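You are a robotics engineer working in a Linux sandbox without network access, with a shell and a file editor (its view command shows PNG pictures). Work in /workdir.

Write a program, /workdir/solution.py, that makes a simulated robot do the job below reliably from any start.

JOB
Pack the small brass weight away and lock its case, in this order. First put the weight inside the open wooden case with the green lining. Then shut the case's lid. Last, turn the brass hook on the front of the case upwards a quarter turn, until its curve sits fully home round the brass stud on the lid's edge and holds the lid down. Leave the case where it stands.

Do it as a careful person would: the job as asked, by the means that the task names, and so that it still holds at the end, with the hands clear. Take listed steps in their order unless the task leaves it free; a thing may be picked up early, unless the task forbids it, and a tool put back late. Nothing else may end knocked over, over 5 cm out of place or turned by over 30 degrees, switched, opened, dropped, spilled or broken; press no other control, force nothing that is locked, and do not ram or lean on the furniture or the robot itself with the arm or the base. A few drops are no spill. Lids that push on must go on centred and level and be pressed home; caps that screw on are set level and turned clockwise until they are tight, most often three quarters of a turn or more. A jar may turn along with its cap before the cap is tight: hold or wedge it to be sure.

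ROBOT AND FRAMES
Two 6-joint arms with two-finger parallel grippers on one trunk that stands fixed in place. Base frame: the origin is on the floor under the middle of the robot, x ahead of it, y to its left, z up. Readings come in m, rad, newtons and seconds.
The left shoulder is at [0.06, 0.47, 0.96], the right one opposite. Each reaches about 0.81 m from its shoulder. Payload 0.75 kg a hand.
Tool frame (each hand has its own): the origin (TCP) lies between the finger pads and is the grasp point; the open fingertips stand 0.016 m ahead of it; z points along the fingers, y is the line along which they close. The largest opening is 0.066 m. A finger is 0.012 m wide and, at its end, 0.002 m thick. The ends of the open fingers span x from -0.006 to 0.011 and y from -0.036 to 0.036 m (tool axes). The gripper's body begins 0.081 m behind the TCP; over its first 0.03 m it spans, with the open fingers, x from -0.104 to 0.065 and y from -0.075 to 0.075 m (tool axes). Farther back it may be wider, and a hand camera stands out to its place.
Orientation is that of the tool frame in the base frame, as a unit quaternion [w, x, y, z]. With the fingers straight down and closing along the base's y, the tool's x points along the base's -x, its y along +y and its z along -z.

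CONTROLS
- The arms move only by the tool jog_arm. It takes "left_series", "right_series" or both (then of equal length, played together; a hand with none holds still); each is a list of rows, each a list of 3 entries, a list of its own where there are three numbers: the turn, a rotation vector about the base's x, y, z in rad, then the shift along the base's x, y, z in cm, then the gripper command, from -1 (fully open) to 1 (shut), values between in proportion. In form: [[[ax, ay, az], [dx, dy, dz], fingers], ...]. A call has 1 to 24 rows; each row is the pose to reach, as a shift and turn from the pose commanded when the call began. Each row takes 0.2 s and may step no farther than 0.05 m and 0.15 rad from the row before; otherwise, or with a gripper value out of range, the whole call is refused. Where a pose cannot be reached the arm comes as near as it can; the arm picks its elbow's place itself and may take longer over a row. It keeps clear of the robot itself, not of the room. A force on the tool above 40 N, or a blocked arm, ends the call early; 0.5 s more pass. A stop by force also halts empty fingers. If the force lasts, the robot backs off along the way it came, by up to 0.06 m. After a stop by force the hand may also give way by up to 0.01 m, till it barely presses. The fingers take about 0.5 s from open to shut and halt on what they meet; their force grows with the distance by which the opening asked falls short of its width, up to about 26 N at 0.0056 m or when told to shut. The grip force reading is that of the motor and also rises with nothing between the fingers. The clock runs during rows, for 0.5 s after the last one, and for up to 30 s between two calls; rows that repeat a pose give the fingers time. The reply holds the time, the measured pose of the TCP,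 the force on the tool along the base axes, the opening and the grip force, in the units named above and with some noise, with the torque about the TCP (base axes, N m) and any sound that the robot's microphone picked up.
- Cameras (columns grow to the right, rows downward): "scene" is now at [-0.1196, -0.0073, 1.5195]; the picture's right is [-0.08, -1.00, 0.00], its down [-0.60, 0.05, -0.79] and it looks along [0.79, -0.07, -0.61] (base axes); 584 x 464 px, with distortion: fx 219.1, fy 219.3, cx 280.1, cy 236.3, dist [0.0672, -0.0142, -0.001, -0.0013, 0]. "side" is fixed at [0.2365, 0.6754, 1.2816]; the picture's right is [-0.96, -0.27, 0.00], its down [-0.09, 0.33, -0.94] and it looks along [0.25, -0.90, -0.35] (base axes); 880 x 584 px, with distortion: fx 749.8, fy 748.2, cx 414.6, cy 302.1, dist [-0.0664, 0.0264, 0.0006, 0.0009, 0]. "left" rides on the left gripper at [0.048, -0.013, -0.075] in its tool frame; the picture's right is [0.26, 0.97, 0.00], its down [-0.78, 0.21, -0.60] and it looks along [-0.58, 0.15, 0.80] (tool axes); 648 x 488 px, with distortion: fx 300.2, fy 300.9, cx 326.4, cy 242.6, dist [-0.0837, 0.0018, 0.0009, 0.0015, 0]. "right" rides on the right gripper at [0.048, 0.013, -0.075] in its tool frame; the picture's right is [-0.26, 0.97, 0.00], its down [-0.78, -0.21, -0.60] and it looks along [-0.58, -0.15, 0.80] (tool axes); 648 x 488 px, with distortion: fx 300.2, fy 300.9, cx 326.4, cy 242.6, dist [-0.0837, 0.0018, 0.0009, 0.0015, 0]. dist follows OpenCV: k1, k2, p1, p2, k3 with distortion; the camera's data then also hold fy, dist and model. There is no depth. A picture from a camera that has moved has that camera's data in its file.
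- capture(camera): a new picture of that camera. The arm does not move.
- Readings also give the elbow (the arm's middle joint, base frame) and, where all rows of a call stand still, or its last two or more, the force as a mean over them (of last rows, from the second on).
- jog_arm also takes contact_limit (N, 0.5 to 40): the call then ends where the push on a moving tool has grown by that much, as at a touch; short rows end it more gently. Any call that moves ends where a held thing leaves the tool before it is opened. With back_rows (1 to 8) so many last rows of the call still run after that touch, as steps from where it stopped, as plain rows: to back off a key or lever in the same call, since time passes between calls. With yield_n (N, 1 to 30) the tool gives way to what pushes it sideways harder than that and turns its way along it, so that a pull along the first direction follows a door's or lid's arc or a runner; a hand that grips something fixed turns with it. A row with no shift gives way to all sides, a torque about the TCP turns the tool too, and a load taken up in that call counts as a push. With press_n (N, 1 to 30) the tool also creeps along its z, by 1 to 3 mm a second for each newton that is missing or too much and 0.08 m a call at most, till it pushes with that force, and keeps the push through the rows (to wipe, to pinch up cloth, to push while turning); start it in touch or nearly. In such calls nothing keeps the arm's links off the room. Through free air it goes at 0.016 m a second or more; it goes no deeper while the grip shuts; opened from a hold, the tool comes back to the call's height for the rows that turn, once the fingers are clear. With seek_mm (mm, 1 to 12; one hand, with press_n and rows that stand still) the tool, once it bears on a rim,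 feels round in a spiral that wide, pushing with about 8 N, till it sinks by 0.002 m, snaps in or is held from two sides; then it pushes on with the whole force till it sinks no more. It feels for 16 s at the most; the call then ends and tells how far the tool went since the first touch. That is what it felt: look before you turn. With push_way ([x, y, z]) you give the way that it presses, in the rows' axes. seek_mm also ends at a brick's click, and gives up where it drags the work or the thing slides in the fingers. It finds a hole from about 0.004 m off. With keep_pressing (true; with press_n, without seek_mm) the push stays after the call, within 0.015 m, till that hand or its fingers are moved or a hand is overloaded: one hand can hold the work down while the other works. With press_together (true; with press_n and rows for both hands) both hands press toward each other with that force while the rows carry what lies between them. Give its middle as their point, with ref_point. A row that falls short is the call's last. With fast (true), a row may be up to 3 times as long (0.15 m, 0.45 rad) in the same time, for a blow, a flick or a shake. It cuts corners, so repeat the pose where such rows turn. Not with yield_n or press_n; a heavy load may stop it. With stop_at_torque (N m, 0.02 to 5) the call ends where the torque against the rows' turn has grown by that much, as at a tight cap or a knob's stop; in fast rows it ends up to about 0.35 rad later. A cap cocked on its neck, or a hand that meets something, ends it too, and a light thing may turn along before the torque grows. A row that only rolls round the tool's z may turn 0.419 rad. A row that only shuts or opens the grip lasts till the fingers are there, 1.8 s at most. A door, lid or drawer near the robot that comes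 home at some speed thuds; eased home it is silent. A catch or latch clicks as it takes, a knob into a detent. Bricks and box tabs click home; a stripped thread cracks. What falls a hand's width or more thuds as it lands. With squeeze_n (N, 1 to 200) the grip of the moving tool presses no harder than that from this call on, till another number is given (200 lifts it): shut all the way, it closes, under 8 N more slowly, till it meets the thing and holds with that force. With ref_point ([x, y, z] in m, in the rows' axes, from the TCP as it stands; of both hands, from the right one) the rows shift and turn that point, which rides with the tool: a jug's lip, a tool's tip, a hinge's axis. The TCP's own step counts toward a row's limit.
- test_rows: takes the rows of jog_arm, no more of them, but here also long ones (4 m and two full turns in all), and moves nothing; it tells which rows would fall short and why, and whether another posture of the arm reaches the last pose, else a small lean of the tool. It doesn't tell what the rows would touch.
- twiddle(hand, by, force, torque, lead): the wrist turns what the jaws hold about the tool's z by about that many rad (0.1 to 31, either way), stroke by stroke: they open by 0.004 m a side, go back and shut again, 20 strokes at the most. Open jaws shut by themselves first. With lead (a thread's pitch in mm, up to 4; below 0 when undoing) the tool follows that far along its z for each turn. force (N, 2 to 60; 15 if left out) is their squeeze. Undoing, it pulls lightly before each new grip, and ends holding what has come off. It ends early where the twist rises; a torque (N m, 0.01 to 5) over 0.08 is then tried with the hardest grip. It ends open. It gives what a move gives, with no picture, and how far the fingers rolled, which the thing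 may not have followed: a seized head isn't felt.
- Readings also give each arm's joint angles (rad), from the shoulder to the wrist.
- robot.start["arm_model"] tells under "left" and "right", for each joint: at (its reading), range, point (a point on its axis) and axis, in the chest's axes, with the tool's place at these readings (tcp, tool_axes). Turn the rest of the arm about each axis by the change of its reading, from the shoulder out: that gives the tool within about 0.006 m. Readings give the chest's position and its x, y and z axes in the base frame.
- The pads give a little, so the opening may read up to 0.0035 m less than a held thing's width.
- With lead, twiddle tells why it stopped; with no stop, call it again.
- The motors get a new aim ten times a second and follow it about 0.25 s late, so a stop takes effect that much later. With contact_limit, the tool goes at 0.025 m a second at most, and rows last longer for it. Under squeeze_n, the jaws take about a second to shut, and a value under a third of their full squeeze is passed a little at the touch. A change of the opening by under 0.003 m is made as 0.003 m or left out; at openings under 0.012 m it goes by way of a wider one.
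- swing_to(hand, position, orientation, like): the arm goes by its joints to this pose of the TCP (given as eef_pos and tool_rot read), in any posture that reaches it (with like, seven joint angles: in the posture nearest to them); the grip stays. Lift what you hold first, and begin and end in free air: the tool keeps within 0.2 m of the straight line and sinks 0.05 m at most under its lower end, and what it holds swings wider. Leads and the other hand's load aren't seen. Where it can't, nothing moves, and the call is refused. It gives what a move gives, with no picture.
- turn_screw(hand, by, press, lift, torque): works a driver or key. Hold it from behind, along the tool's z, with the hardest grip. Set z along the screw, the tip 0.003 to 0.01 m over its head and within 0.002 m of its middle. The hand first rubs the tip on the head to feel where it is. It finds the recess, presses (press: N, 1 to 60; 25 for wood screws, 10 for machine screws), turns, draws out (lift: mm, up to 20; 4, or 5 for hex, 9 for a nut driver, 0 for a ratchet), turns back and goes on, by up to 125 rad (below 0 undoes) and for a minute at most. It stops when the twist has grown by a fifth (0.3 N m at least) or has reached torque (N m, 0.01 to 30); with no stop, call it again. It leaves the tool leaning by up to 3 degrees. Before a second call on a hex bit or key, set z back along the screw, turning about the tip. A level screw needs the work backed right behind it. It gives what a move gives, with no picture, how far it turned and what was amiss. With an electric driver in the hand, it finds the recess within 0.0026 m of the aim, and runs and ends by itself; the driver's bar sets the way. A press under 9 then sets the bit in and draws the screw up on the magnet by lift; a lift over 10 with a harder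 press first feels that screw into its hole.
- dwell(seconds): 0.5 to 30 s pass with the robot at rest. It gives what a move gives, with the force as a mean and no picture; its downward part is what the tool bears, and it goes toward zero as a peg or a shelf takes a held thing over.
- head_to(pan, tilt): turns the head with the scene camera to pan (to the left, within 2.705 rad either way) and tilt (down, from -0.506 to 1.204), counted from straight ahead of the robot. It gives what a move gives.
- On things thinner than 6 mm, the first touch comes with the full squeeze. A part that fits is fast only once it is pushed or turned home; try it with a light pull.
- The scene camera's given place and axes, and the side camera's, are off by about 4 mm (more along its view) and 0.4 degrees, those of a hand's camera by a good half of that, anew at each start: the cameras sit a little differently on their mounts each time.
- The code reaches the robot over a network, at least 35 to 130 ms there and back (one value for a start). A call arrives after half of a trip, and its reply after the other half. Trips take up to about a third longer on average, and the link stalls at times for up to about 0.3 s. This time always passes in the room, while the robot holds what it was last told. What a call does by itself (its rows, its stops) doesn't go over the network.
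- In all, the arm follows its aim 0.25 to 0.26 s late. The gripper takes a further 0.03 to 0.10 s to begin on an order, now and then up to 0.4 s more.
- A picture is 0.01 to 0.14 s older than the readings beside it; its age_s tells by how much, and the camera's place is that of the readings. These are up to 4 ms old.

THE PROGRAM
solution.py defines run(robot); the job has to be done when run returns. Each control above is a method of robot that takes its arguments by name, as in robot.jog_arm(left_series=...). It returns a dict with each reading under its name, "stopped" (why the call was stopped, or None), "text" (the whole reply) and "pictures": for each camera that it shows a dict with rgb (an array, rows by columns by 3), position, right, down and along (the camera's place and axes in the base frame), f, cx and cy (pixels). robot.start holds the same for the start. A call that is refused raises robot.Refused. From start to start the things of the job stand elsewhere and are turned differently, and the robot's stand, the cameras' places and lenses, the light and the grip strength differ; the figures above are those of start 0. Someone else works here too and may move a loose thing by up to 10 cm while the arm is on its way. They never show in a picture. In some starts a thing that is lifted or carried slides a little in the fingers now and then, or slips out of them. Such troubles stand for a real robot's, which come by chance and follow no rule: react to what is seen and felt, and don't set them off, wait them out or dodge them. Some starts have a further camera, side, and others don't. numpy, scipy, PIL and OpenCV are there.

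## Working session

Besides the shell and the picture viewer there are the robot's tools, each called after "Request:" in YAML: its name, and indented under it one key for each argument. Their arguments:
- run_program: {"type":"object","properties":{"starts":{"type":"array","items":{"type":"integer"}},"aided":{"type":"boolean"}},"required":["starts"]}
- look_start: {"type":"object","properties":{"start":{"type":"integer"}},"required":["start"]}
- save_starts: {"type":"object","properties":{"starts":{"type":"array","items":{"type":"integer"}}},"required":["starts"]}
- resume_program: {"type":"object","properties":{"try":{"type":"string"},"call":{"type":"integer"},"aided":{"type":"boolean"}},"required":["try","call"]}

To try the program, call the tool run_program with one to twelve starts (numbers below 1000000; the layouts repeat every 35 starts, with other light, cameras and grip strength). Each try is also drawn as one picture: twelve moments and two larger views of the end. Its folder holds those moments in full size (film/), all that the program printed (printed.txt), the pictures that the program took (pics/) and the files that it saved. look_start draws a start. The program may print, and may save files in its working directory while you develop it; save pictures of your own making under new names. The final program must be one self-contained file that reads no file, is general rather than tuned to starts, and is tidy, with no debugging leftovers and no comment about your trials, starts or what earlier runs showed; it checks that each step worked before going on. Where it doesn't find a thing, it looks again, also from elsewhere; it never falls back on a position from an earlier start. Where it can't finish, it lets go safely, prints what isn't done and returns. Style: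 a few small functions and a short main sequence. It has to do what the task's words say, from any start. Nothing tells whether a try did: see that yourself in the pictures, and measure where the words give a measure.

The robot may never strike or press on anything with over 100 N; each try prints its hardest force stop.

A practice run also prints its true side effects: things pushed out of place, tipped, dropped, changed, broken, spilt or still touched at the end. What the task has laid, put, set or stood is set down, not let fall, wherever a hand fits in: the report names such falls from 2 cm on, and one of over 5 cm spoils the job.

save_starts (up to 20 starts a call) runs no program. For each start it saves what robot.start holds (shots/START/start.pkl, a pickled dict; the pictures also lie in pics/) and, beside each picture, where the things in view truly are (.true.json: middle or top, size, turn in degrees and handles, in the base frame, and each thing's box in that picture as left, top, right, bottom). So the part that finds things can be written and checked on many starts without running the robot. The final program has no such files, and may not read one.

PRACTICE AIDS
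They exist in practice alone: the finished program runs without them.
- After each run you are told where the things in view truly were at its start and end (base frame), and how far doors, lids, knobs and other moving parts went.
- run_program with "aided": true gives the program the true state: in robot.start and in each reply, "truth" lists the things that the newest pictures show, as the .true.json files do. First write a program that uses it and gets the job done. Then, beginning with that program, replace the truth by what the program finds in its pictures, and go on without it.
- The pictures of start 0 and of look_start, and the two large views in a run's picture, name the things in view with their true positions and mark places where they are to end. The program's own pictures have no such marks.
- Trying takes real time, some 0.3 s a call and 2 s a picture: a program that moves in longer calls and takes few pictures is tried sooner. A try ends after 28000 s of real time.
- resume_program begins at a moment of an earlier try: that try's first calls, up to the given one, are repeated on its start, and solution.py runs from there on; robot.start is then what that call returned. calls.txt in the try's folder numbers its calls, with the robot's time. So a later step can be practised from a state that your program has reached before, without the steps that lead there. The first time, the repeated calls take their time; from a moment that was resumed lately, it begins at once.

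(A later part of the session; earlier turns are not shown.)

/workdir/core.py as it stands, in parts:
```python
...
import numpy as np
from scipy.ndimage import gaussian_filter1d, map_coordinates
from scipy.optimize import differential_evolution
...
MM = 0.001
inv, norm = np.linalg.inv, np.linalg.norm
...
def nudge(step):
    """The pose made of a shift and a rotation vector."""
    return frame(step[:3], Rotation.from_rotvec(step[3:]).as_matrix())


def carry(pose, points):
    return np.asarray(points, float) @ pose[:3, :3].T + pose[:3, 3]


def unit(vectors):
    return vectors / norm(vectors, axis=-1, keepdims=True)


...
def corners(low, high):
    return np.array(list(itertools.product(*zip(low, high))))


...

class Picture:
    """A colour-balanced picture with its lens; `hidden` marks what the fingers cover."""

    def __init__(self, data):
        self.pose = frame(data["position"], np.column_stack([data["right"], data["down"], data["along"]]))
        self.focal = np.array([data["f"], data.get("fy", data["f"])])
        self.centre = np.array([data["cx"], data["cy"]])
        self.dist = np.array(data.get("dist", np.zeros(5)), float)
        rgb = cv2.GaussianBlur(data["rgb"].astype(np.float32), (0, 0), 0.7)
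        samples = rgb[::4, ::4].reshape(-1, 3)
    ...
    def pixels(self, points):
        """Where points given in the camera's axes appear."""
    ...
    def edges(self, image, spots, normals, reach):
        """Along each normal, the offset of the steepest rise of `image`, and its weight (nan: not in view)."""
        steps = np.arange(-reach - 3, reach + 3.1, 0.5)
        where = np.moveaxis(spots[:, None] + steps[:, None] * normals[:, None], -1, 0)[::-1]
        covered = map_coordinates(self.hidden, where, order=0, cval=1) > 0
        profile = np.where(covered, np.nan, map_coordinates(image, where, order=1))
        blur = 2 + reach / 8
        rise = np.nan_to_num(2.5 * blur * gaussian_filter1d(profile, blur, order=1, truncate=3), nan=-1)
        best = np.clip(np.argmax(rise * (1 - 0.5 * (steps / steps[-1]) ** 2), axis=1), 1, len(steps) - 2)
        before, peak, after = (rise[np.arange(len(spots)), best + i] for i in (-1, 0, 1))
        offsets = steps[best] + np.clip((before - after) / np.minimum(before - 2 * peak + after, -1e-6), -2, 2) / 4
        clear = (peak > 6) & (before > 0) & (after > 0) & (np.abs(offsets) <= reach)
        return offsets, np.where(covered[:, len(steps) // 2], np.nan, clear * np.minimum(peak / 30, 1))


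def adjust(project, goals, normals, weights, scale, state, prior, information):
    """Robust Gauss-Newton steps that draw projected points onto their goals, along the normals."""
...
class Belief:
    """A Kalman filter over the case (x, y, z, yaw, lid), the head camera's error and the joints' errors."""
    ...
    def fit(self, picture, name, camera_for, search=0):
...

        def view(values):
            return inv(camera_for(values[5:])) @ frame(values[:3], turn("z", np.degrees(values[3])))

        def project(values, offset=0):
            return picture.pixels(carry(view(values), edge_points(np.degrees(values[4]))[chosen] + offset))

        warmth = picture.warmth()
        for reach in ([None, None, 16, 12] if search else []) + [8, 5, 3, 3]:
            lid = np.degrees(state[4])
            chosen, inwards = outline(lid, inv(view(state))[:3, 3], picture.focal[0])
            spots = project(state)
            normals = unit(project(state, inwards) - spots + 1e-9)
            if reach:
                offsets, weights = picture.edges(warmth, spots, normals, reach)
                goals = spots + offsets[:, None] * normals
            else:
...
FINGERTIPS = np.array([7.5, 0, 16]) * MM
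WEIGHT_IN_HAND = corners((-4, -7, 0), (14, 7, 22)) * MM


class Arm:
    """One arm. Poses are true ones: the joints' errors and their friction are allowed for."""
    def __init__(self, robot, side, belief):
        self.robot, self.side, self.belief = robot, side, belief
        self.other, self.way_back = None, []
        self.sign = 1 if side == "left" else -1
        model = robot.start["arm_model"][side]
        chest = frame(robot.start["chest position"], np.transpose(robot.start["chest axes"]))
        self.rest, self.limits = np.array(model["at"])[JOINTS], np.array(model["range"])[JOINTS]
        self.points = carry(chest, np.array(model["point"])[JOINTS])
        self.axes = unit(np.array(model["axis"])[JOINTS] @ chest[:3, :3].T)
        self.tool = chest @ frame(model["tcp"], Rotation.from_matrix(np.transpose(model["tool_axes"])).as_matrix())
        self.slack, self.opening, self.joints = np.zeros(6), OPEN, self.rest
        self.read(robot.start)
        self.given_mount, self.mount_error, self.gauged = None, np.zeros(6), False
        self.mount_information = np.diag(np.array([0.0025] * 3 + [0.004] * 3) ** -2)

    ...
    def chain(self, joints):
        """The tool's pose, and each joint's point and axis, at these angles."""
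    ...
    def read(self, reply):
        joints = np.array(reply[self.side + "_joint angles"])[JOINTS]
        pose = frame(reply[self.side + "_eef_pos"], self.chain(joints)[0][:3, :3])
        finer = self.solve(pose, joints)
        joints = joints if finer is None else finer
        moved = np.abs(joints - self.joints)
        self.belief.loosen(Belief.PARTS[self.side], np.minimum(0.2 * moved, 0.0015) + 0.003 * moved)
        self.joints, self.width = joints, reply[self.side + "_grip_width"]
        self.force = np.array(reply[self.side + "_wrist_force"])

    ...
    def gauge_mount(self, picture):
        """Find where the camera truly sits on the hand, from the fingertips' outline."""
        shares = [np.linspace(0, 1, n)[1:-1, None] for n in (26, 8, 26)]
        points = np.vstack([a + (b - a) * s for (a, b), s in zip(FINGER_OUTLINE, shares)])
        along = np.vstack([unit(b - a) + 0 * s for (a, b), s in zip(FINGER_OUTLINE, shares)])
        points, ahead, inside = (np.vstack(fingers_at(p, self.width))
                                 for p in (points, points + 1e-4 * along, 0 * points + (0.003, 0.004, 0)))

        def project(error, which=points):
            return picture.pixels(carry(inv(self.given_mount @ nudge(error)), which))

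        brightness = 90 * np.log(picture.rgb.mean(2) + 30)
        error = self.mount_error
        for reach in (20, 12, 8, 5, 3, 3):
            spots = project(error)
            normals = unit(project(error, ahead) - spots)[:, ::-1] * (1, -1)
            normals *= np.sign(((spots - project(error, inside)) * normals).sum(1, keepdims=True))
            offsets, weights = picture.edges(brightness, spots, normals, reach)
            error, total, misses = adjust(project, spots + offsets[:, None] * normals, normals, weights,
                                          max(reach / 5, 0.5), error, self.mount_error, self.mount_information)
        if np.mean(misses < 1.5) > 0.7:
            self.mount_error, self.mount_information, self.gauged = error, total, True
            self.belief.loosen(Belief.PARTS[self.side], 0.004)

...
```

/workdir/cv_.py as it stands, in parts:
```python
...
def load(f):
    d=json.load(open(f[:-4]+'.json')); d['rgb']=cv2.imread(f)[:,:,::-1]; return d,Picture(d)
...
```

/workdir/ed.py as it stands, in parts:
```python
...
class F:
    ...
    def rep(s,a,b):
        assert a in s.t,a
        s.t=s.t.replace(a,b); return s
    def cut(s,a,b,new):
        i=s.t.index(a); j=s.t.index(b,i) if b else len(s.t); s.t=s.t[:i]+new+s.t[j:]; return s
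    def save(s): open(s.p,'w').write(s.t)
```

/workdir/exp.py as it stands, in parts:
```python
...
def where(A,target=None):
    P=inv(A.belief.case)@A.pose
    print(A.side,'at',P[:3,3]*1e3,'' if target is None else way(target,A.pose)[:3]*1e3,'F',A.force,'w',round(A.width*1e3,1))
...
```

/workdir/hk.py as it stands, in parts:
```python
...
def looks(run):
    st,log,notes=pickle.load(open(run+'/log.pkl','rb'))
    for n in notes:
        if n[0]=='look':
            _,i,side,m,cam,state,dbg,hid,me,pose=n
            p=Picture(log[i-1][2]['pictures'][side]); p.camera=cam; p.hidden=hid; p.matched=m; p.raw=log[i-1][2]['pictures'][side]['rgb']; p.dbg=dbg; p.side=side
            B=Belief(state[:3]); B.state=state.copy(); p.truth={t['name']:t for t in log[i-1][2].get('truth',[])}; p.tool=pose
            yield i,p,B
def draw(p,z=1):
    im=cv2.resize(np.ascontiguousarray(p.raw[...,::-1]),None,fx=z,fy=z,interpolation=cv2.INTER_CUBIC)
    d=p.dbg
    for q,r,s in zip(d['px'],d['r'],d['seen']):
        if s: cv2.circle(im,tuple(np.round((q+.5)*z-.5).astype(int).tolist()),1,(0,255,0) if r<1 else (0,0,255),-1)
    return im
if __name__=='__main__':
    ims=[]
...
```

View /workdir/v/a.png

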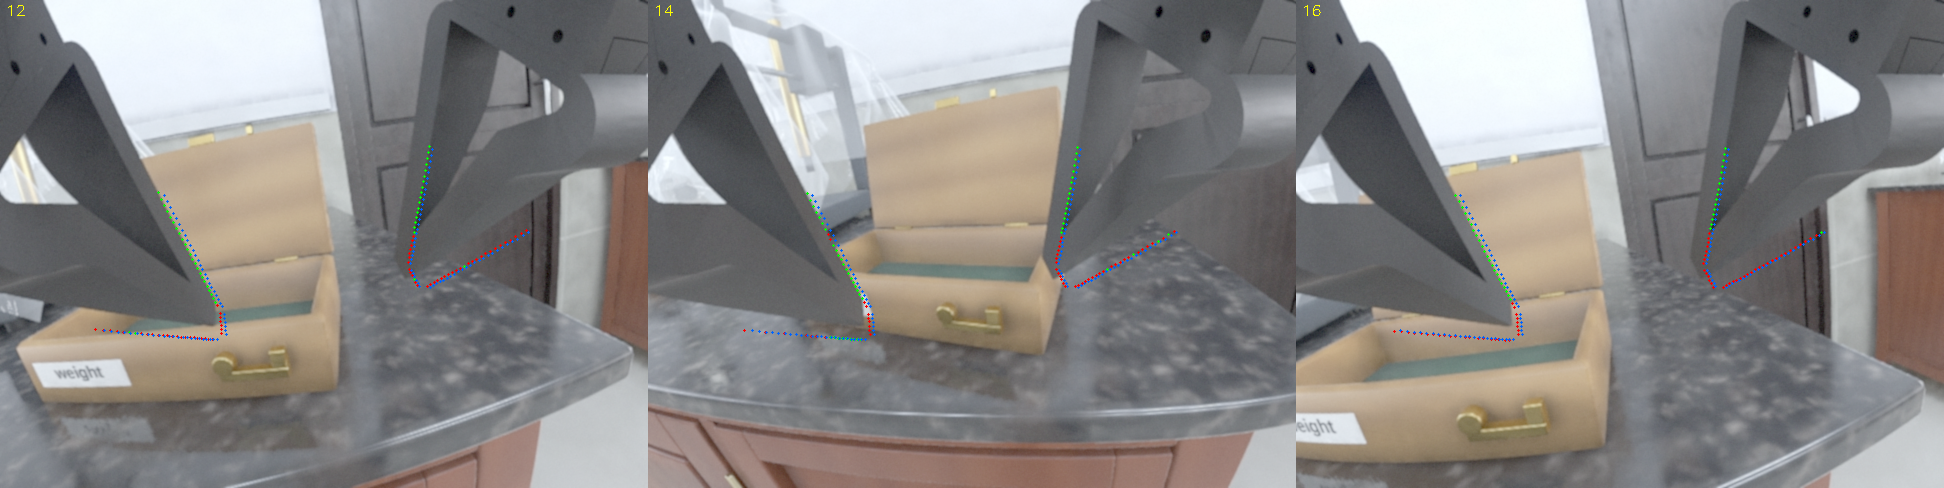

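```bash
cd /workdir && cp core.py core_029.py && cp job.py job_029.py && python3 - <<'E'
from ed import F
f=F('core.py')
f.rep('''WEIGHT_IN_HAND = corners((-4, -7, 0), (14, 7, 22)) * MM
''','''WEIGHT_IN_HAND = corners((-4, -7, 0), (14, 7, 22)) * MM
MOUNT_SHIFTS = np.mgrid[-8:8.1, -8:8.1, -14:14.1:2].reshape(3, -1).T * MM  # where a hand's camera may sit
''')
f.cut('''        brightness = 90 * np.log(picture.rgb.mean(2) + 30)
''','''        if np.mean(misses < 1.5) > 0.7:''','''        spots = project(self.mount_error)
        normals = unit(project(self.mount_error, ahead) - spots)[:, ::-1] * (1, -1)
        normals *= np.sign(((spots - project(self.mount_error, inside)) * normals).sum(1, keepdims=True))
        brightness = 90 * np.log(picture.rgb.mean(2) + 30)
        trials = picture.pixels(carry(inv(self.given_mount), points) - MOUNT_SHIFTS[:, None])
        outer, inner = (sample(brightness, trials + side * normals) for side in (3, -3))
        error = np.r_[MOUNT_SHIFTS[np.argmax(np.tanh((outer - inner) / 20).sum(1))], 0, 0, 0]
        for reach in (5, 3, 3):
            spots = project(error)
            offsets, weights = picture.edges(brightness, spots, normals, reach)
            error, total, misses = adjust(project, spots + offsets[:, None] * normals, normals, weights,
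                                          reach / 5, error, self.mount_error, self.mount_information)
''')
f.rep('''        where = np.moveaxis(spots[:, None] + steps[:, None] * normals[:, None], -1, 0)[::-1]
        covered = map_coordinates(self.hidden, where, order=0, cval=1) > 0
        profile = np.where(covered, np.nan, map_coordinates(image, where, order=1))
''','''        where = spots[:, None] + steps[:, None] * normals[:, None]
        covered = sample(self.hidden, where, order=0) > 0
        profile = np.where(covered, np.nan, sample(image, where))
''')
f.rep('''class Picture:
''','''def sample(image, pixels, order=1):
    """The image's values at these pixels, and 1 beyond its border."""
    return map_coordinates(image, np.moveaxis(pixels, -1, 0)[::-1], order=order, cval=1)


class Picture:
''')
f.rep("np.diag(np.array([0.0025] * 3 + [0.004] * 3) ** -2)","np.diag(np.array([0.0025] * 2 + [0.004] * 4) ** -2)")
f.save()
E
cat ed.py; diff core_029.py core.py
cat > t23.py <<'E'
from hk import *
import glob,time
from multiprocessing import Pool
class Fake:
    def __init__(s,st): s.start=st
def one(run):
    out=[]
    try:
        st,log,notes=pickle.load(open(run+'/log.pkl','rb'))
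        N={n[1]:n for n in notes if n[0]=='look'}; seen={'left':0,'right':0}
        for i,p,B in looks(run):
            if 'mount' not in p.dbg: return out
            if not p.dbg['before'][3].get('gauge'): continue
            A=Arm(Fake(st),p.side,B); A.given_mount=p.dbg['mount']@inv(nudge(N[i][8]))
            A.width=[l[2][p.side+'_grip_width'] for l in log[:i] if p.side+'_grip_width' in l[2]][-1]
            p.hidden=p.hidden*0; t=time.time(); A.gauge_mount(p)
            final=[n[8] for n in N.values() if n[2]==p.side][-1]
            out.append((run,i,p.side,A.gauged,A.mount_error,bool(N[i][8].any()),final,time.time()-t))
    except Exception as e: print(run,repr(e))
    return out
if __name__=='__main__':
    runs=sorted(f[:-8] for f in glob.glob('runs/0[1-9]*/log.pkl'))
    R=[r for o in Pool(2).map(one,runs) for r in o]
    print(len(R),'gauged new',sum(r[3] for r in R),'old',sum(r[5] for r in R),'time',np.mean([r[-1] for r in R]))
    for run,i,side,g,e,og,fin,t in R:
        if g!=og or not g or norm(e[:3]-fin[:3])>4e-4: print(run[5:],i,side,g,e[:3]*1e3,'old',og,fin[:3]*1e3)
E
OMP_NUM_THREADS=1 python3 t23.py
```

```text
"tiny editing helper"
class F:
    def __init__(s,p): s.p=p; s.t=open(p).read()
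    def rep(s,a,b):
        assert a in s.t,a
        s.t=s.t.replace(a,b); return s
    def cut(s,a,b,new):
        i=s.t.index(a); j=s.t.index(b,i) if b else len(s.t); s.t=s.t[:i]+new+s.t[j:]; return s
    def save(s): open(s.p,'w').write(s.t)
209a210,214
> def sample(image, pixels, order=1):
>     """The image's values at these pixels, and 1 beyond its border."""
>     return map_coordinates(image, np.moveaxis(pixels, -1, 0)[::-1], order=order, cval=1)
> 
> 
265,267c270,272
<         where = np.moveaxis(spots[:, None] + steps[:, None] * normals[:, None], -1, 0)[::-1]
<         covered = map_coordinates(self.hidden, where, order=0, cval=1) > 0
<         profile = np.where(covered, np.nan, map_coordinates(image, where, order=1))
---
>         where = spots[:, None] + steps[:, None] * normals[:, None]
>         covered = sample(self.hidden, where, order=0) > 0
>         profile = np.where(covered, np.nan, sample(image, where))
393a399
> MOUNT_SHIFTS = np.mgrid[-8:8.1, -8:8.1, -14:14.1:2].reshape(3, -1).T * MM  # where a hand's camera may sit
412c418
<         self.mount_information = np.diag(np.array([0.0025] * 3 + [0.004] * 3) ** -2)
---
>         self.mount_information = np.diag(np.array([0.0025] * 2 + [0.004] * 4) ** -2)
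621a628,630
>         spots = project(self.mount_error)
>         normals = unit(project(self.mount_error, ahead) - spots)[:, ::-1] * (1, -1)
>         normals *= np.sign(((spots - project(self.mount_error, inside)) * normals).sum(1, keepdims=True))
623,624c632,635
<         error = self.mount_error
<         for reach in (20, 12, 8, 5, 3, 3):
---
>         trials = picture.pixels(carry(inv(self.given_mount), points) - MOUNT_SHIFTS[:, None])
>         outer, inner = (sample(brightness, trials + side * normals) for side in (3, -3))
>         error = np.r_[MOUNT_SHIFTS[np.argmax(np.tanh((outer - inner) / 20).sum(1))], 0, 0, 0]
>         for reach in (5, 3, 3):
626,627d636
<             normals = unit(project(error, ahead) - spots)[:, ::-1] * (1, -1)
<             normals *= np.sign(((spots - project(error, inside)) * normals).sum(1, keepdims=True))
630c639
<                                           max(reach / 5, 0.5), error, self.mount_error, self.mount_information)
---
>                                           reach / 5, error, self.mount_error, self.mount_information)
199 gauged new 185 old 190 time 0.06517449575452948
017_start16 11 right False [0. 0. 0.] old True [0.3 1.6 2.2]
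017_start18 12 right False [0. 0. 0.] old True [-0.9 -0.6 -2.4]
017_start8 12 right False [0. 0. 0.] old False [ 0.1  1.5 -1.6]
017_start9 12 right False [0. 0. 0.] old True [ 1.9 -2.2 -1.4]
018_start22 11 right False [0. 0. 0.] old True [-0.5  0.4 -0.6]
019_start28 11 right False [0. 0. 0.] old False [ 1.1 -1.1 -4.8]
019_start28 13 right False [0. 0. 0.] old False [ 1.1 -1.1 -4.8]
019_start28 15 right False [0. 0. 0.] old True [ 1.1 -1.1 -4.8]
019_start28 36 right False [0. 0. 0.] old True [ 1.1 -1.1 -4.8]
021_start18 12 right False [0. 0. 0.] old True [-1.  -0.6 -2.5]
021_start18 50 right False [0. 0. 0.] old True [-1.  -0.6 -2.5]
022_start18 76 right False [0. 0. 0.] old True [-1.5 -0.8 -2.5]
023_start54 12 right True [-4.9 -3.1 -4.2] old False [0. 0. 0.]
023_start54 14 right True [-4.7 -3.3 -3.9] old False [0. 0. 0.]
023_start54 16 right True [-4.8 -3.2 -4.1] old False [0. 0. 0.]
024_start108 12 right False [0. 0. 0.] old True [-0.3  0.8  2.2]
028_start264 12 right False [0. 0. 0.] old True [ 0.7 -2.2  1.1]
032_start379 12 right True [-3.9 -1.5  9.3] old False [0. 0. 0.]
032_start379 14 right True [-4.  -1.6  9.4] old False [0. 0. 0.]
032_start379 16 right True [-4.  -1.5  9.1] old False [0. 0. 0.]
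```

```bash
cd /workdir && cp core.py core_tmp.py && for cfg in "3 8" "3 4" "2 8" "2 4" "2 12"; do set -- $cfg; sed "s|for side in (3, -3))|for side in ($1, -$1))|; s|(outer - inner) / 20|(outer - inner) / $2|" core_tmp.py > core.py; echo "== $cfg"; OMP_NUM_THREADS=1 python3 t23.py | grep -v "023_start54\|032_start379" ; done; cp core_tmp.py core.py
```

```text
== 3 8
199 gauged new 182 old 190 time 0.06484195215618191
017_start16 11 right False [0. 0. 0.] old True [0.3 1.6 2.2]
017_start18 12 right False [0. 0. 0.] old True [-0.9 -0.6 -2.4]
017_start8 12 right False [0. 0. 0.] old False [ 0.1  1.5 -1.6]
017_start9 12 right False [0. 0. 0.] old True [ 1.9 -2.2 -1.4]
018_start22 11 right False [0. 0. 0.] old True [-0.5  0.4 -0.6]
019_start28 11 right False [0. 0. 0.] old False [ 1.1 -1.1 -4.8]
019_start28 13 right False [0. 0. 0.] old False [ 1.1 -1.1 -4.8]
019_start28 15 right False [0. 0. 0.] old True [ 1.1 -1.1 -4.8]
019_start28 36 right False [0. 0. 0.] old True [ 1.1 -1.1 -4.8]
021_start18 12 right False [0. 0. 0.] old True [-1.  -0.6 -2.5]
021_start18 50 right False [0. 0. 0.] old True [-1.  -0.6 -2.5]
021_start25 12 right False [0. 0. 0.] old True [-0.9 -2.6 -5.7]
022_start18 12 right False [0. 0. 0.] old True [-1.5 -0.8 -2.5]
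022_start18 76 right False [0. 0. 0.] old True [-1.5 -0.8 -2.5]
023_start66 12 right False [0. 0. 0.] old True [ 0.2 -0.1  3.8]
024_start108 12 right False [0. 0. 0.] old True [-0.3  0.8  2.2]
024_start135 12 right False [0. 0. 0.] old True [-2.  -0.4  4.8]
== 3 4
199 gauged new 181 old 190 time 0.056289584193397406
015_start19 12 right False [0. 0. 0.] old True [-1.6  1.3 -1.9]
015_start23 13 right False [0. 0. 0.] old True [-1.3 -0.5  0.3]
017_start16 11 right False [0. 0. 0.] old True [0.3 1.6 2.2]
017_start8 12 right False [0. 0. 0.] old False [ 0.1  1.5 -1.6]
017_start9 12 right False [0. 0. 0.] old True [ 1.9 -2.2 -1.4]
018_start22 11 right False [0. 0. 0.] old True [-0.5  0.4 -0.6]
019_start28 11 right False [0. 0. 0.] old False [ 1.1 -1.1 -4.8]
019_start28 13 right False [0. 0. 0.] old False [ 1.1 -1.1 -4.8]
019_start28 15 right False [0. 0. 0.] old True [ 1.1 -1.1 -4.8]
019_start28 36 right False [0. 0. 0.] old True [ 1.1 -1.1 -4.8]
021_start25 12 right False [0. 0. 0.] old True [-0.9 -2.6 -5.7]
021_start5 11 right False [0. 0. 0.] old True [ 1.7 -0.1  1.1]
022_start18 12 right False [0. 0. 0.] old True [-1.5 -0.8 -2.5]
022_start18 76 right False [0. 0. 0.] old True [-1.5 -0.8 -2.5]
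023_start66 12 right False [0. 0. 0.] old True [ 0.2 -0.1  3.8]
023_start89 12 right False [0. 0. 0.] old True [ 0.3  0.4 -1.6]
024_start108 12 right False [0. 0. 0.] old True [-0.3  0.8  2.2]
028_start264 12 right False [0. 0. 0.] old True [ 0.7 -2.2  1.1]
== 2 8
199 gauged new 182 old 190 time 0.06642873802376752
017_start16 11 right False [0. 0. 0.] old True [0.3 1.6 2.2]
017_start18 12 right False [0. 0. 0.] old True [-0.9 -0.6 -2.4]
017_start8 12 right False [0. 0. 0.] old False [ 0.1  1.5 -1.6]
017_start9 12 right False [0. 0. 0.] old True [ 1.9 -2.2 -1.4]
018_start22 11 right False [0. 0. 0.] old True [-0.5  0.4 -0.6]
019_start28 11 right False [0. 0. 0.] old False [ 1.1 -1.1 -4.8]
019_start28 13 right False [0. 0. 0.] old False [ 1.1 -1.1 -4.8]
019_start28 15 right False [0. 0. 0.] old True [ 1.1 -1.1 -4.8]
019_start28 36 right False [0. 0. 0.] old True [ 1.1 -1.1 -4.8]
021_start18 12 right False [0. 0. 0.] old True [-1.  -0.6 -2.5]
021_start18 50 right False [0. 0. 0.] old True [-1.  -0.6 -2.5]
021_start25 12 right False [0. 0. 0.] old True [-0.9 -2.6 -5.7]
021_start25 48 right False [0. 0. 0.] old True [-0.9 -2.6 -5.7]
022_start18 12 right False [0. 0. 0.] old True [-1.5 -0.8 -2.5]
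022_start18 76 right False [0. 0. 0.] old True [-1.5 -0.8 -2.5]
023_start66 12 right False [0. 0. 0.] old True [ 0.2 -0.1  3.8]
024_start108 12 right False [0. 0. 0.] old True [-0.3  0.8  2.2]
== 2 4
199 gauged new 176 old 190 time 0.06256219370281277
015_start19 12 right False [0. 0. 0.] old True [-1.6  1.3 -1.9]
015_start30 12 right False [0. 0. 0.] old True [-0.7  0.1  1.2]
015_start30 35 right False [0. 0. 0.] old True [-0.7  0.1  1.2]
017_start16 11 right False [0. 0. 0.] old True [0.3 1.6 2.2]
017_start18 12 right False [0. 0. 0.] old True [-0.9 -0.6 -2.4]
017_start8 12 right False [0. 0. 0.] old False [ 0.1  1.5 -1.6]
017_start9 12 right False [0. 0. 0.] old True [ 1.9 -2.2 -1.4]
018_start22 11 right False [0. 0. 0.] old True [-0.5  0.4 -0.6]
019_start28 11 right False [0. 0. 0.] old False [ 1.1 -1.1 -4.8]
019_start28 13 right False [0. 0. 0.] old False [ 1.1 -1.1 -4.8]
019_start28 15 right False [0. 0. 0.] old True [ 1.1 -1.1 -4.8]
019_start28 36 right False [0. 0. 0.] old True [ 1.1 -1.1 -4.8]
021_start18 12 right False [0. 0. 0.] old True [-1.  -0.6 -2.5]
021_start18 50 right False [0. 0. 0.] old True [-1.  -0.6 -2.5]
021_start25 12 right False [0. 0. 0.] old True [-0.9 -2.6 -5.7]
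021_start25 48 right False [0. 0. 0.] old True [-0.9 -2.6 -5.7]
022_start18 12 right False [0. 0. 0.] old True [-1.5 -0.8 -2.5]
022_start18 76 right False [0. 0. 0.] old True [-1.5 -0.8 -2.5]
023_start38 12 right False [0. 0. 0.] old True [-0.8  0.7 -2.5]
023_start66 12 right False [0. 0. 0.] old True [ 0.2 -0.1  3.8]
023_start89 12 right False [0. 0. 0.] old True [ 0.3  0.4 -1.6]
024_start108 12 right False [0. 0. 0.] old True [-0.3  0.8  2.2]
024_start135 12 right False [0. 0. 0.] old True [-2.  -0.4  4.8]
== 2 12
199 gauged new 185 old 190 time 0.057181656660147046
017_start16 11 right False [0. 0. 0.] old True [0.3 1.6 2.2]
017_start18 12 right False [0. 0. 0.] old True [-0.9 -0.6 -2.4]
017_start8 12 right False [0. 0. 0.] old False [ 0.1  1.5 -1.6]
017_start9 12 right False [0. 0. 0.] old True [ 1.9 -2.2 -1.4]
018_start22 11 right False [0. 0. 0.] old True [-0.5  0.4 -0.6]
019_start28 11 right False [0. 0. 0.] old False [ 1.1 -1.1 -4.8]
019_start28 13 right False [0. 0. 0.] old False [ 1.1 -1.1 -4.8]
019_start28 15 right False [0. 0. 0.] old True [ 1.1 -1.1 -4.8]
019_start28 36 right False [0. 0. 0.] old True [ 1.1 -1.1 -4.8]
021_start18 12 right False [0. 0. 0.] old True [-1.  -0.6 -2.5]
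021_start18 50 right False [0. 0. 0.] old True [-1.  -0.6 -2.5]
022_start18 76 right False [0. 0. 0.] old True [-1.5 -0.8 -2.5]
023_start66 12 right False [0. 0. 0.] old True [ 0.2 -0.1  3.8]
024_start108 12 right False [0. 0. 0.] old True [-0.3  0.8  2.2]
```

```bash
cd /workdir && python3 - <<'E'
from ed import F
f=F('core.py')
f.rep("from scipy.ndimage import gaussian_filter1d, map_coordinates","from scipy.ndimage import gaussian_filter1d, map_coordinates, maximum_filter")
f.rep("MOUNT_SHIFTS = np.mgrid[-8:8.1, -8:8.1, -14:14.1:2].reshape(3, -1).T * MM  # where a hand's camera may sit",
"MOUNT_SHIFTS = np.moveaxis(np.mgrid[-8:9, -8:9, -14:15:2], 0, -1) * MM  # how far off a hand's camera may sit")
f.cut('''        spots = project(self.mount_error)
''','''            self.mount_error, self.mount_information, self.gauged =''','''        def refine(shift):
            error = np.r_[shift, 0, 0, 0]
            for reach in (5, 3, 3):
                spots = project(error)
                offsets, weights = picture.edges(brightness, spots, normals, reach)
                error, total, misses = adjust(project, spots + offsets[:, None] * normals, normals, weights,
                                              reach / 5, error, self.mount_error, self.mount_information)
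            return np.mean(misses < 1.5), error, total

        brightness = 90 * np.log(picture.rgb.mean(2) + 30)
        edge, further, within = (project(self.mount_error, which) for which in (points, ahead, inside))
        normals = unit(further - edge)[:, ::-1] * (1, -1)
        normals *= np.sign(((edge - within) * normals).sum(1, keepdims=True))
        trials = picture.pixels(carry(inv(self.given_mount), points) - MOUNT_SHIFTS[..., None, :])
        rises = sample(brightness, trials + 3 * normals) - sample(brightness, trials - 3 * normals)
        contrast = np.tanh(rises / 20).sum(-1)
        peaks = contrast == maximum_filter(contrast, 3)
        share, error, total = max(map(refine, MOUNT_SHIFTS[peaks][np.argsort(-contrast[peaks])[:8]]),
                                  key=lambda found: found[0])
        if share > 0.7:
''')
f.save()
E
OMP_NUM_THREADS=1 python3 t23.py
```

```text
199 gauged new 195 old 190 time 0.09682585965448888
017_start8 12 right False [0. 0. 0.] old False [ 0.1  1.5 -1.6]
019_start28 11 right False [0. 0. 0.] old False [ 1.1 -1.1 -4.8]
019_start28 13 right False [0. 0. 0.] old False [ 1.1 -1.1 -4.8]
019_start28 36 right False [0. 0. 0.] old True [ 1.1 -1.1 -4.8]
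023_start54 12 right True [-4.9 -3.1 -4.2] old False [0. 0. 0.]
023_start54 14 right True [-4.7 -3.3 -3.9] old False [0. 0. 0.]
023_start54 16 right True [-4.8 -3.2 -4.1] old False [0. 0. 0.]
032_start379 12 right True [-3.9 -1.5  9.3] old False [0. 0. 0.]
032_start379 14 right True [-4.  -1.6  9.4] old False [0. 0. 0.]
032_start379 16 right True [-4.  -1.5  9.1] old False [0. 0. 0.]
```

```bash
cd /workdir && cat > t24.py <<'E'
from hk import *
import glob,time,copy,inspect,textwrap
from multiprocessing import Pool
class Fake:
    def __init__(s,st): s.start=st
src=textwrap.dedent(inspect.getsource(Belief.fit))
def variant(ladder):
    ns=dict(vars(core)); exec(src.replace("+ [8, 5, 3, 3]","+ "+repr(ladder)),ns); return ns['fit']
FITS=[Belief.fit,variant([24,16,12,8,5,3,3]),variant([16,12,8,5,3,3])]
def one(run):
    out=[]
    try:
        st,log,notes=pickle.load(open(run+'/log.pkl','rb'))
        N={n[1]:n for n in notes if n[0]=='look'}
        for i,p,B in looks(run):
            if 'mount' not in p.dbg: return out
            A=Arm(Fake(st),p.side,B); A.given_mount=p.dbg['mount']@inv(nudge(N[i][8]))
            A.width=[l[2][p.side+'_grip_width'] for l in log[:i] if p.side+'_grip_width' in l[2]][-1]
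            state,spread,a,k=p.dbg['before']; res=[]
            for fit in FITS:
                b=Belief(state[:3]); b.state,b.spread=state.copy(),spread.copy()
                ok=fit(b,p,p.side,lambda e:A.chain(p.dbg['joints']+e)[0]@p.dbg['mount'],k.get('search',0))
                res.append((ok,b.debug['share'],b.debug['jump']))
            p.hidden=p.hidden*0; A.gauge_mount(p)
            final=[n[8] for n in N.values() if n[2]==p.side][-1]
            out.append((run,i,p.side,A.width,A.gauged,A.mount_error,final,res,k))
    except Exception as e: print(run,repr(e))
    return out
if __name__=='__main__':
    runs=sorted(f[:-8] for f in glob.glob('runs/0[23]*/log.pkl'))
    R=[r for o in Pool(2).map(one,runs) for r in o]
    pickle.dump(R,open('t24.pkl','wb'))
    print(len(R),'gauged',sum(r[4] for r in R))
    for run,i,side,w,g,e,fin,res,k in R:
        if g and fin.any() and norm(e[:3]-fin[:3])>1e-3: print('G',run[5:],i,side,round(w,3),(e-fin)[:3]*1e3)
    for run,i,side,w,g,e,fin,res,k in R:
        s=[r[1] for r in res]
        if max(s)-min(s)>0.05 or s[0]<0.7: print('F',run[5:],i,side,round(w,3),k,*[f"{r[1]:.2f}/{r[2]:.0f}" for r in res])
E
time OMP_NUM_THREADS=1 python3 t24.py > t24.txt; head -1 t24.txt; grep -c ^G t24.txt; grep ^G t24.txt | head -60; grep -c ^F t24.txt; grep ^F t24.txt | head -90
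```

```text
938 gauged 593
54
G 020_start0 66 left 0.013 [ 0.  -0.3  1.4]
G 020_start14 65 left 0.012 [ 0.1 -0.5  1.9]
G 020_start20 75 right 0.013 [ 0.  -0.7  2.7]
G 020_start4 68 left 0.013 [ 0.1 -0.5  2.6]
G 020_start6 68 left 0.012 [ 0.2 -0.6  2.5]
G 021_start11 73 right 0.032 [-0.8 -1.5  5.6]
G 021_start18 68 left 0.012 [ 0.1 -0.5  2.1]
G 021_start2 57 left 0.032 [ 0.8 -1.7  6.4]
G 021_start2 67 left 0.012 [ 0.2 -1.1  4.4]
G 021_start24 70 left 0.012 [ 0.1 -0.6  2.4]
G 021_start25 67 left 0.012 [ 0.  -0.4  2. ]
G 021_start5 69 right 0.032 [-1.  -1.6  6.1]
G 022_start13 31 left 0.012 [ 0.3 -1.2  4.3]
G 022_start18 42 left 0.012 [ 0.1 -0.5  2.1]
G 022_start18 95 left 0.012 [ 0.1 -0.5  2.2]
G 022_start18 146 right 0.066 [-1.7 -1.3  7.2]
G 022_start20 36 right 0.013 [ 0.  -0.7  2.7]
G 022_start4 26 left 0.032 [ 0.8 -1.   4.2]
G 022_start4 31 left 0.013 [ 0.2 -0.6  2.6]
G 022_start5 91 right 0.066 [-2.  -1.5  7.1]
G 022_start7 30 left 0.012 [-0.  -0.7  2.9]
G 022_start7 80 left 0.066 [-0.2 -0.5  1.2]
G 022_start7 96 left 0.066 [-0.2 -0.5  1.3]
G 023_start103 34 right 0.013 [-0.2 -1.2  4.5]
G 023_start38 58 right 0.012 [-0.1 -1.   4.1]
G 023_start38 105 right 0.066 [-1.8 -1.   6.9]
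G 023_start41 33 left 0.012 [ 0.1 -1.1  4.4]
G 023_start50 36 left 0.012 [ 0.1 -0.6  2.2]
G 023_start58 37 left 0.013 [ 0.1 -0.6  2.8]
G 023_start58 85 right 0.066 [-2.1 -1.4  7.5]
G 023_start66 23 left 0.032 [ 0.1 -0.2  1. ]
G 023_start66 27 left 0.032 [ 0.1 -0.2  1. ]
G 023_start66 32 left 0.012 [ 0.3 -0.9  3.4]
G 023_start68 36 right 0.012 [-0.2 -1.5  5.6]
G 023_start89 38 left 0.013 [-0.  -0.4  1.7]
G 024_start108 33 left 0.013 [ 0.  -0.3  1.1]
G 024_start108 61 right 0.013 [-0.  -0.5  2.1]
G 024_start116 34 right 0.013 [-0.1 -1.3  4.8]
G 024_start124 26 left 0.032 [-0.1 -0.3  1.2]
G 024_start124 41 left 0.012 [ 0.  -1.4  5.6]
G 024_start128 40 left 0.012 [ 0.1 -1.2  4.8]
G 024_start128 90 right 0.066 [-1.9 -1.4  7.1]
G 024_start135 36 left 0.012 [ 0.1 -1.1  4.7]
G 024_start138 37 right 0.013 [-0.2 -0.9  3. ]
G 028_start237 35 right 0.012 [-0.2 -1.2  4.4]
G 028_start246 34 left 0.012 [ 0.  -1.   4.2]
G 028_start249 30 left 0.012 [-0.1 -0.3  1. ]
G 028_start249 83 right 0.066 [-1.8 -1.7  7.9]
G 028_start255 36 right 0.012 [-0.  -0.5  2. ]
G 028_start255 116 right 0.066 [ 0.7  0.2 -1.4]
G 028_start264 37 left 0.012 [ 0.1 -0.7  3. ]
G 028_start272 36 right 0.012 [ 0.  -0.4  1.8]
G 028_start272 88 right 0.066 [-1.7 -1.3  7.5]
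G 028_start290 35 right 0.012 [ 0.  -0.5  2.1]
73
F 020_start11 61 left 0.066 {} 0.17/0 0.17/0 0.17/0
F 020_start11 68 right 0.066 {} 0.00/0 0.00/0 0.00/0
F 020_start11 91 left 0.066 {} 0.12/0 0.12/0 0.12/0
F 020_start11 98 right 0.066 {} 0.00/0 0.00/0 0.00/0
F 020_start11 121 left 0.066 {} 0.00/0 0.00/0 0.00/0
F 020_start11 128 right 0.066 {} 0.00/0 0.00/0 0.00/0
F 020_start11 151 left 0.066 {} 0.20/0 0.20/0 0.20/0
F 020_start11 158 right 0.066 {} 0.00/0 0.00/0 0.00/0
F 021_start18 63 left 0.032 {} 0.57/0 0.57/0 0.57/0
F 021_start2 67 left 0.012 {} 0.68/4 0.93/8 0.93/8
F 021_start24 29 left 0.032 {} 0.47/0 0.47/0 0.47/0
F 021_start25 25 left 0.032 {} 0.65/0 0.65/0 0.65/0
F 021_start25 61 left 0.032 {} 0.53/0 0.53/0 0.53/0
F 022_start18 30 left 0.032 {} 0.35/0 0.35/0 0.35/0
F 022_start18 33 left 0.032 {} 0.00/0 0.00/0 0.00/0
F 022_start18 86 left 0.032 {} 0.35/0 0.35/0 0.35/0
F 022_start18 88 left 0.032 {} 0.00/0 0.00/0 0.00/0
F 022_start18 162 right 0.066 {} 0.68/2 0.80/9 0.80/9
F 022_start18 167 right 0.066 {} 0.76/1 0.99/12 0.99/12
F 022_start4 52 right 0.066 {} 0.57/2 0.55/1 0.55/1
F 022_start4 73 right 0.066 {} 0.54/1 0.53/1 0.54/1
F 022_start5 62 right 0.066 {} 0.67/1 0.70/5 0.61/2
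F 022_start7 25 left 0.032 {} 0.20/0 0.20/0 0.20/0
F 023_start103 71 right 0.066 {} 0.65/1 0.62/4 0.62/4
F 023_start38 27 left 0.032 {} 0.30/0 0.30/0 0.30/0
F 023_start38 76 right 0.066 {} 0.60/1 0.58/1 0.58/1
F 023_start41 53 right 0.066 {} 0.17/2 0.69/6 0.69/6
F 023_start54 29 left 0.032 {} 0.24/0 0.79/4 0.80/4
F 023_start54 33 left 0.032 {} 0.07/0 0.57/2 0.07/0
F 023_start58 26 left 0.032 {} 0.14/0 0.86/2 0.86/2
F 023_start58 31 left 0.032 {} 0.10/0 0.45/1 0.45/1
F 023_start66 23 left 0.032 {} 0.58/0 0.58/0 0.58/0
F 023_start68 78 right 0.066 {} 0.71/2 0.64/4 0.64/4
F 023_start69 56 right 0.066 {} 0.73/7 0.66/8 0.66/8
F 023_start89 30 left 0.032 {} 0.68/0 0.68/0 0.68/0
F 024_start108 27 left 0.032 {} 0.20/0 0.20/0 0.20/0
F 024_start108 76 right 0.066 {} 0.60/1 0.60/1 0.60/1
F 024_start116 54 right 0.066 {} 0.79/3 0.73/3 0.73/3
F 024_start116 102 right 0.066 {} 0.72/2 0.79/14 0.79/14
F 024_start124 20 left 0.066 {'search': 0, 'gauge': True} 0.34/1 0.34/1 0.34/1
F 024_start124 26 left 0.032 {} 0.06/0 0.66/2 0.66/2
F 024_start124 30 left 0.032 {} 0.07/0 0.75/2 0.75/2
F 024_start128 27 left 0.032 {} 0.58/1 0.58/1 0.58/1
F 024_start128 33 left 0.032 {} 0.28/0 0.28/0 0.28/0
F 024_start128 61 right 0.066 {} 0.68/2 0.81/8 0.81/8
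F 024_start135 24 left 0.032 {} 0.50/0 0.50/0 0.50/0
F 024_start135 31 left 0.032 {} 0.25/0 0.25/0 0.25/0
F 024_start135 36 left 0.012 {} 0.68/1 0.68/1 0.68/1
F 024_start135 54 right 0.066 {} 0.69/4 0.85/5 0.85/5
F 024_start138 53 right 0.066 {} 0.65/1 0.68/2 0.69/2
F 028_start237 28 right 0.032 {} 0.55/0 0.55/0 0.55/0
F 028_start237 52 right 0.066 {} 0.59/3 0.75/8 0.75/8
F 028_start246 57 right 0.066 {} 0.68/1 0.69/2 0.69/2
F 028_start249 50 right 0.066 {} 0.75/3 0.69/4 0.69/4
F 028_start255 54 right 0.066 {} 0.69/2 0.69/2 0.69/2
F 028_start268 26 left 0.032 {} 0.33/1 0.57/4 0.57/4
F 028_start268 31 left 0.032 {} 0.28/1 0.42/3 0.43/2
F 028_start268 61 right 0.066 {} 0.72/3 0.80/6 0.80/6
F 028_start272 29 right 0.032 {} 0.35/0 0.35/0 0.35/0
F 028_start272 50 right 0.066 {} 0.50/4 0.71/12 0.70/12
F 028_start290 50 right 0.066 {} 0.53/1 0.61/4 0.64/7
F 032_start379 24 left 0.066 {'search': 0, 'gauge': True} 0.66/17 0.70/18 0.70/18
F 032_start379 56 right 0.066 {} 0.67/1 0.67/1 0.67/1
F 032_start379 74 right 0.066 {} 0.62/7 0.76/20 0.76/20
F 032_start379 86 right 0.066 {} 0.57/0 0.81/15 0.81/15
F 032_start379 102 right 0.066 {} 0.63/6 0.76/18 0.76/18
F 032_start379 113 right 0.066 {} 0.56/0 0.77/15 0.77/15
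F 032_start379 129 right 0.066 {} 0.65/4 0.78/17 0.78/17
F 032_start379 141 right 0.066 {} 0.59/1 0.81/16 0.81/16
F 032_start379 157 right 0.066 {} 0.64/5 0.76/18 0.75/18
F 032_start379 170 right 0.066 {} 0.58/0 0.79/16 0.79/16
F 032_start379 186 right 0.066 {} 0.64/4 0.79/18 0.79/18
F 032_start379 198 right 0.066 {} 0.58/1 0.81/17 0.81/17
real	4m18.224s
user	7m46.812s
sys	0m4.356s
```

```bash
cd /workdir && cat > t25.py <<'E'
from t24 import *
ims=[]
for spec in sys.argv[1:]:
    run,call=spec.split(':'); run='runs/'+run
    st,log,notes=pickle.load(open(run+'/log.pkl','rb'))
    for i,p,B in looks(run):
        if i!=int(call): continue
        A=Arm(Fake(st),p.side,B); state,spread,a,k=p.dbg['before']; d0=p.dbg
        for fit in (FITS[0],FITS[2]):
            b=Belief(state[:3]); b.state,b.spread=state.copy(),spread.copy()
            fit(b,p,p.side,lambda e:A.chain(d0['joints']+e)[0]@d0['mount'],0)
            p.dbg=b.debug; im=draw(p)[::-1,::-1].copy(); cv2.putText(im,f"{spec} {b.debug['share']:.2f} lid {b.lid:.1f}",(5,15),0,.5,(0,0,255),1); ims.append(cv2.resize(im,(486,366),interpolation=cv2.INTER_AREA))
cv2.imwrite('v/a.png',np.vstack([np.hstack(ims[i:i+4]) for i in range(0,len(ims),4)]))
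E
OMP_NUM_THREADS=1 python3 t25.py 028_start272:50 028_start237:52 023_start69:56 023_start41:53 024_start124:26 023_start58:26 022_start18:167 024_start116:102
```

```text
(no output)
```

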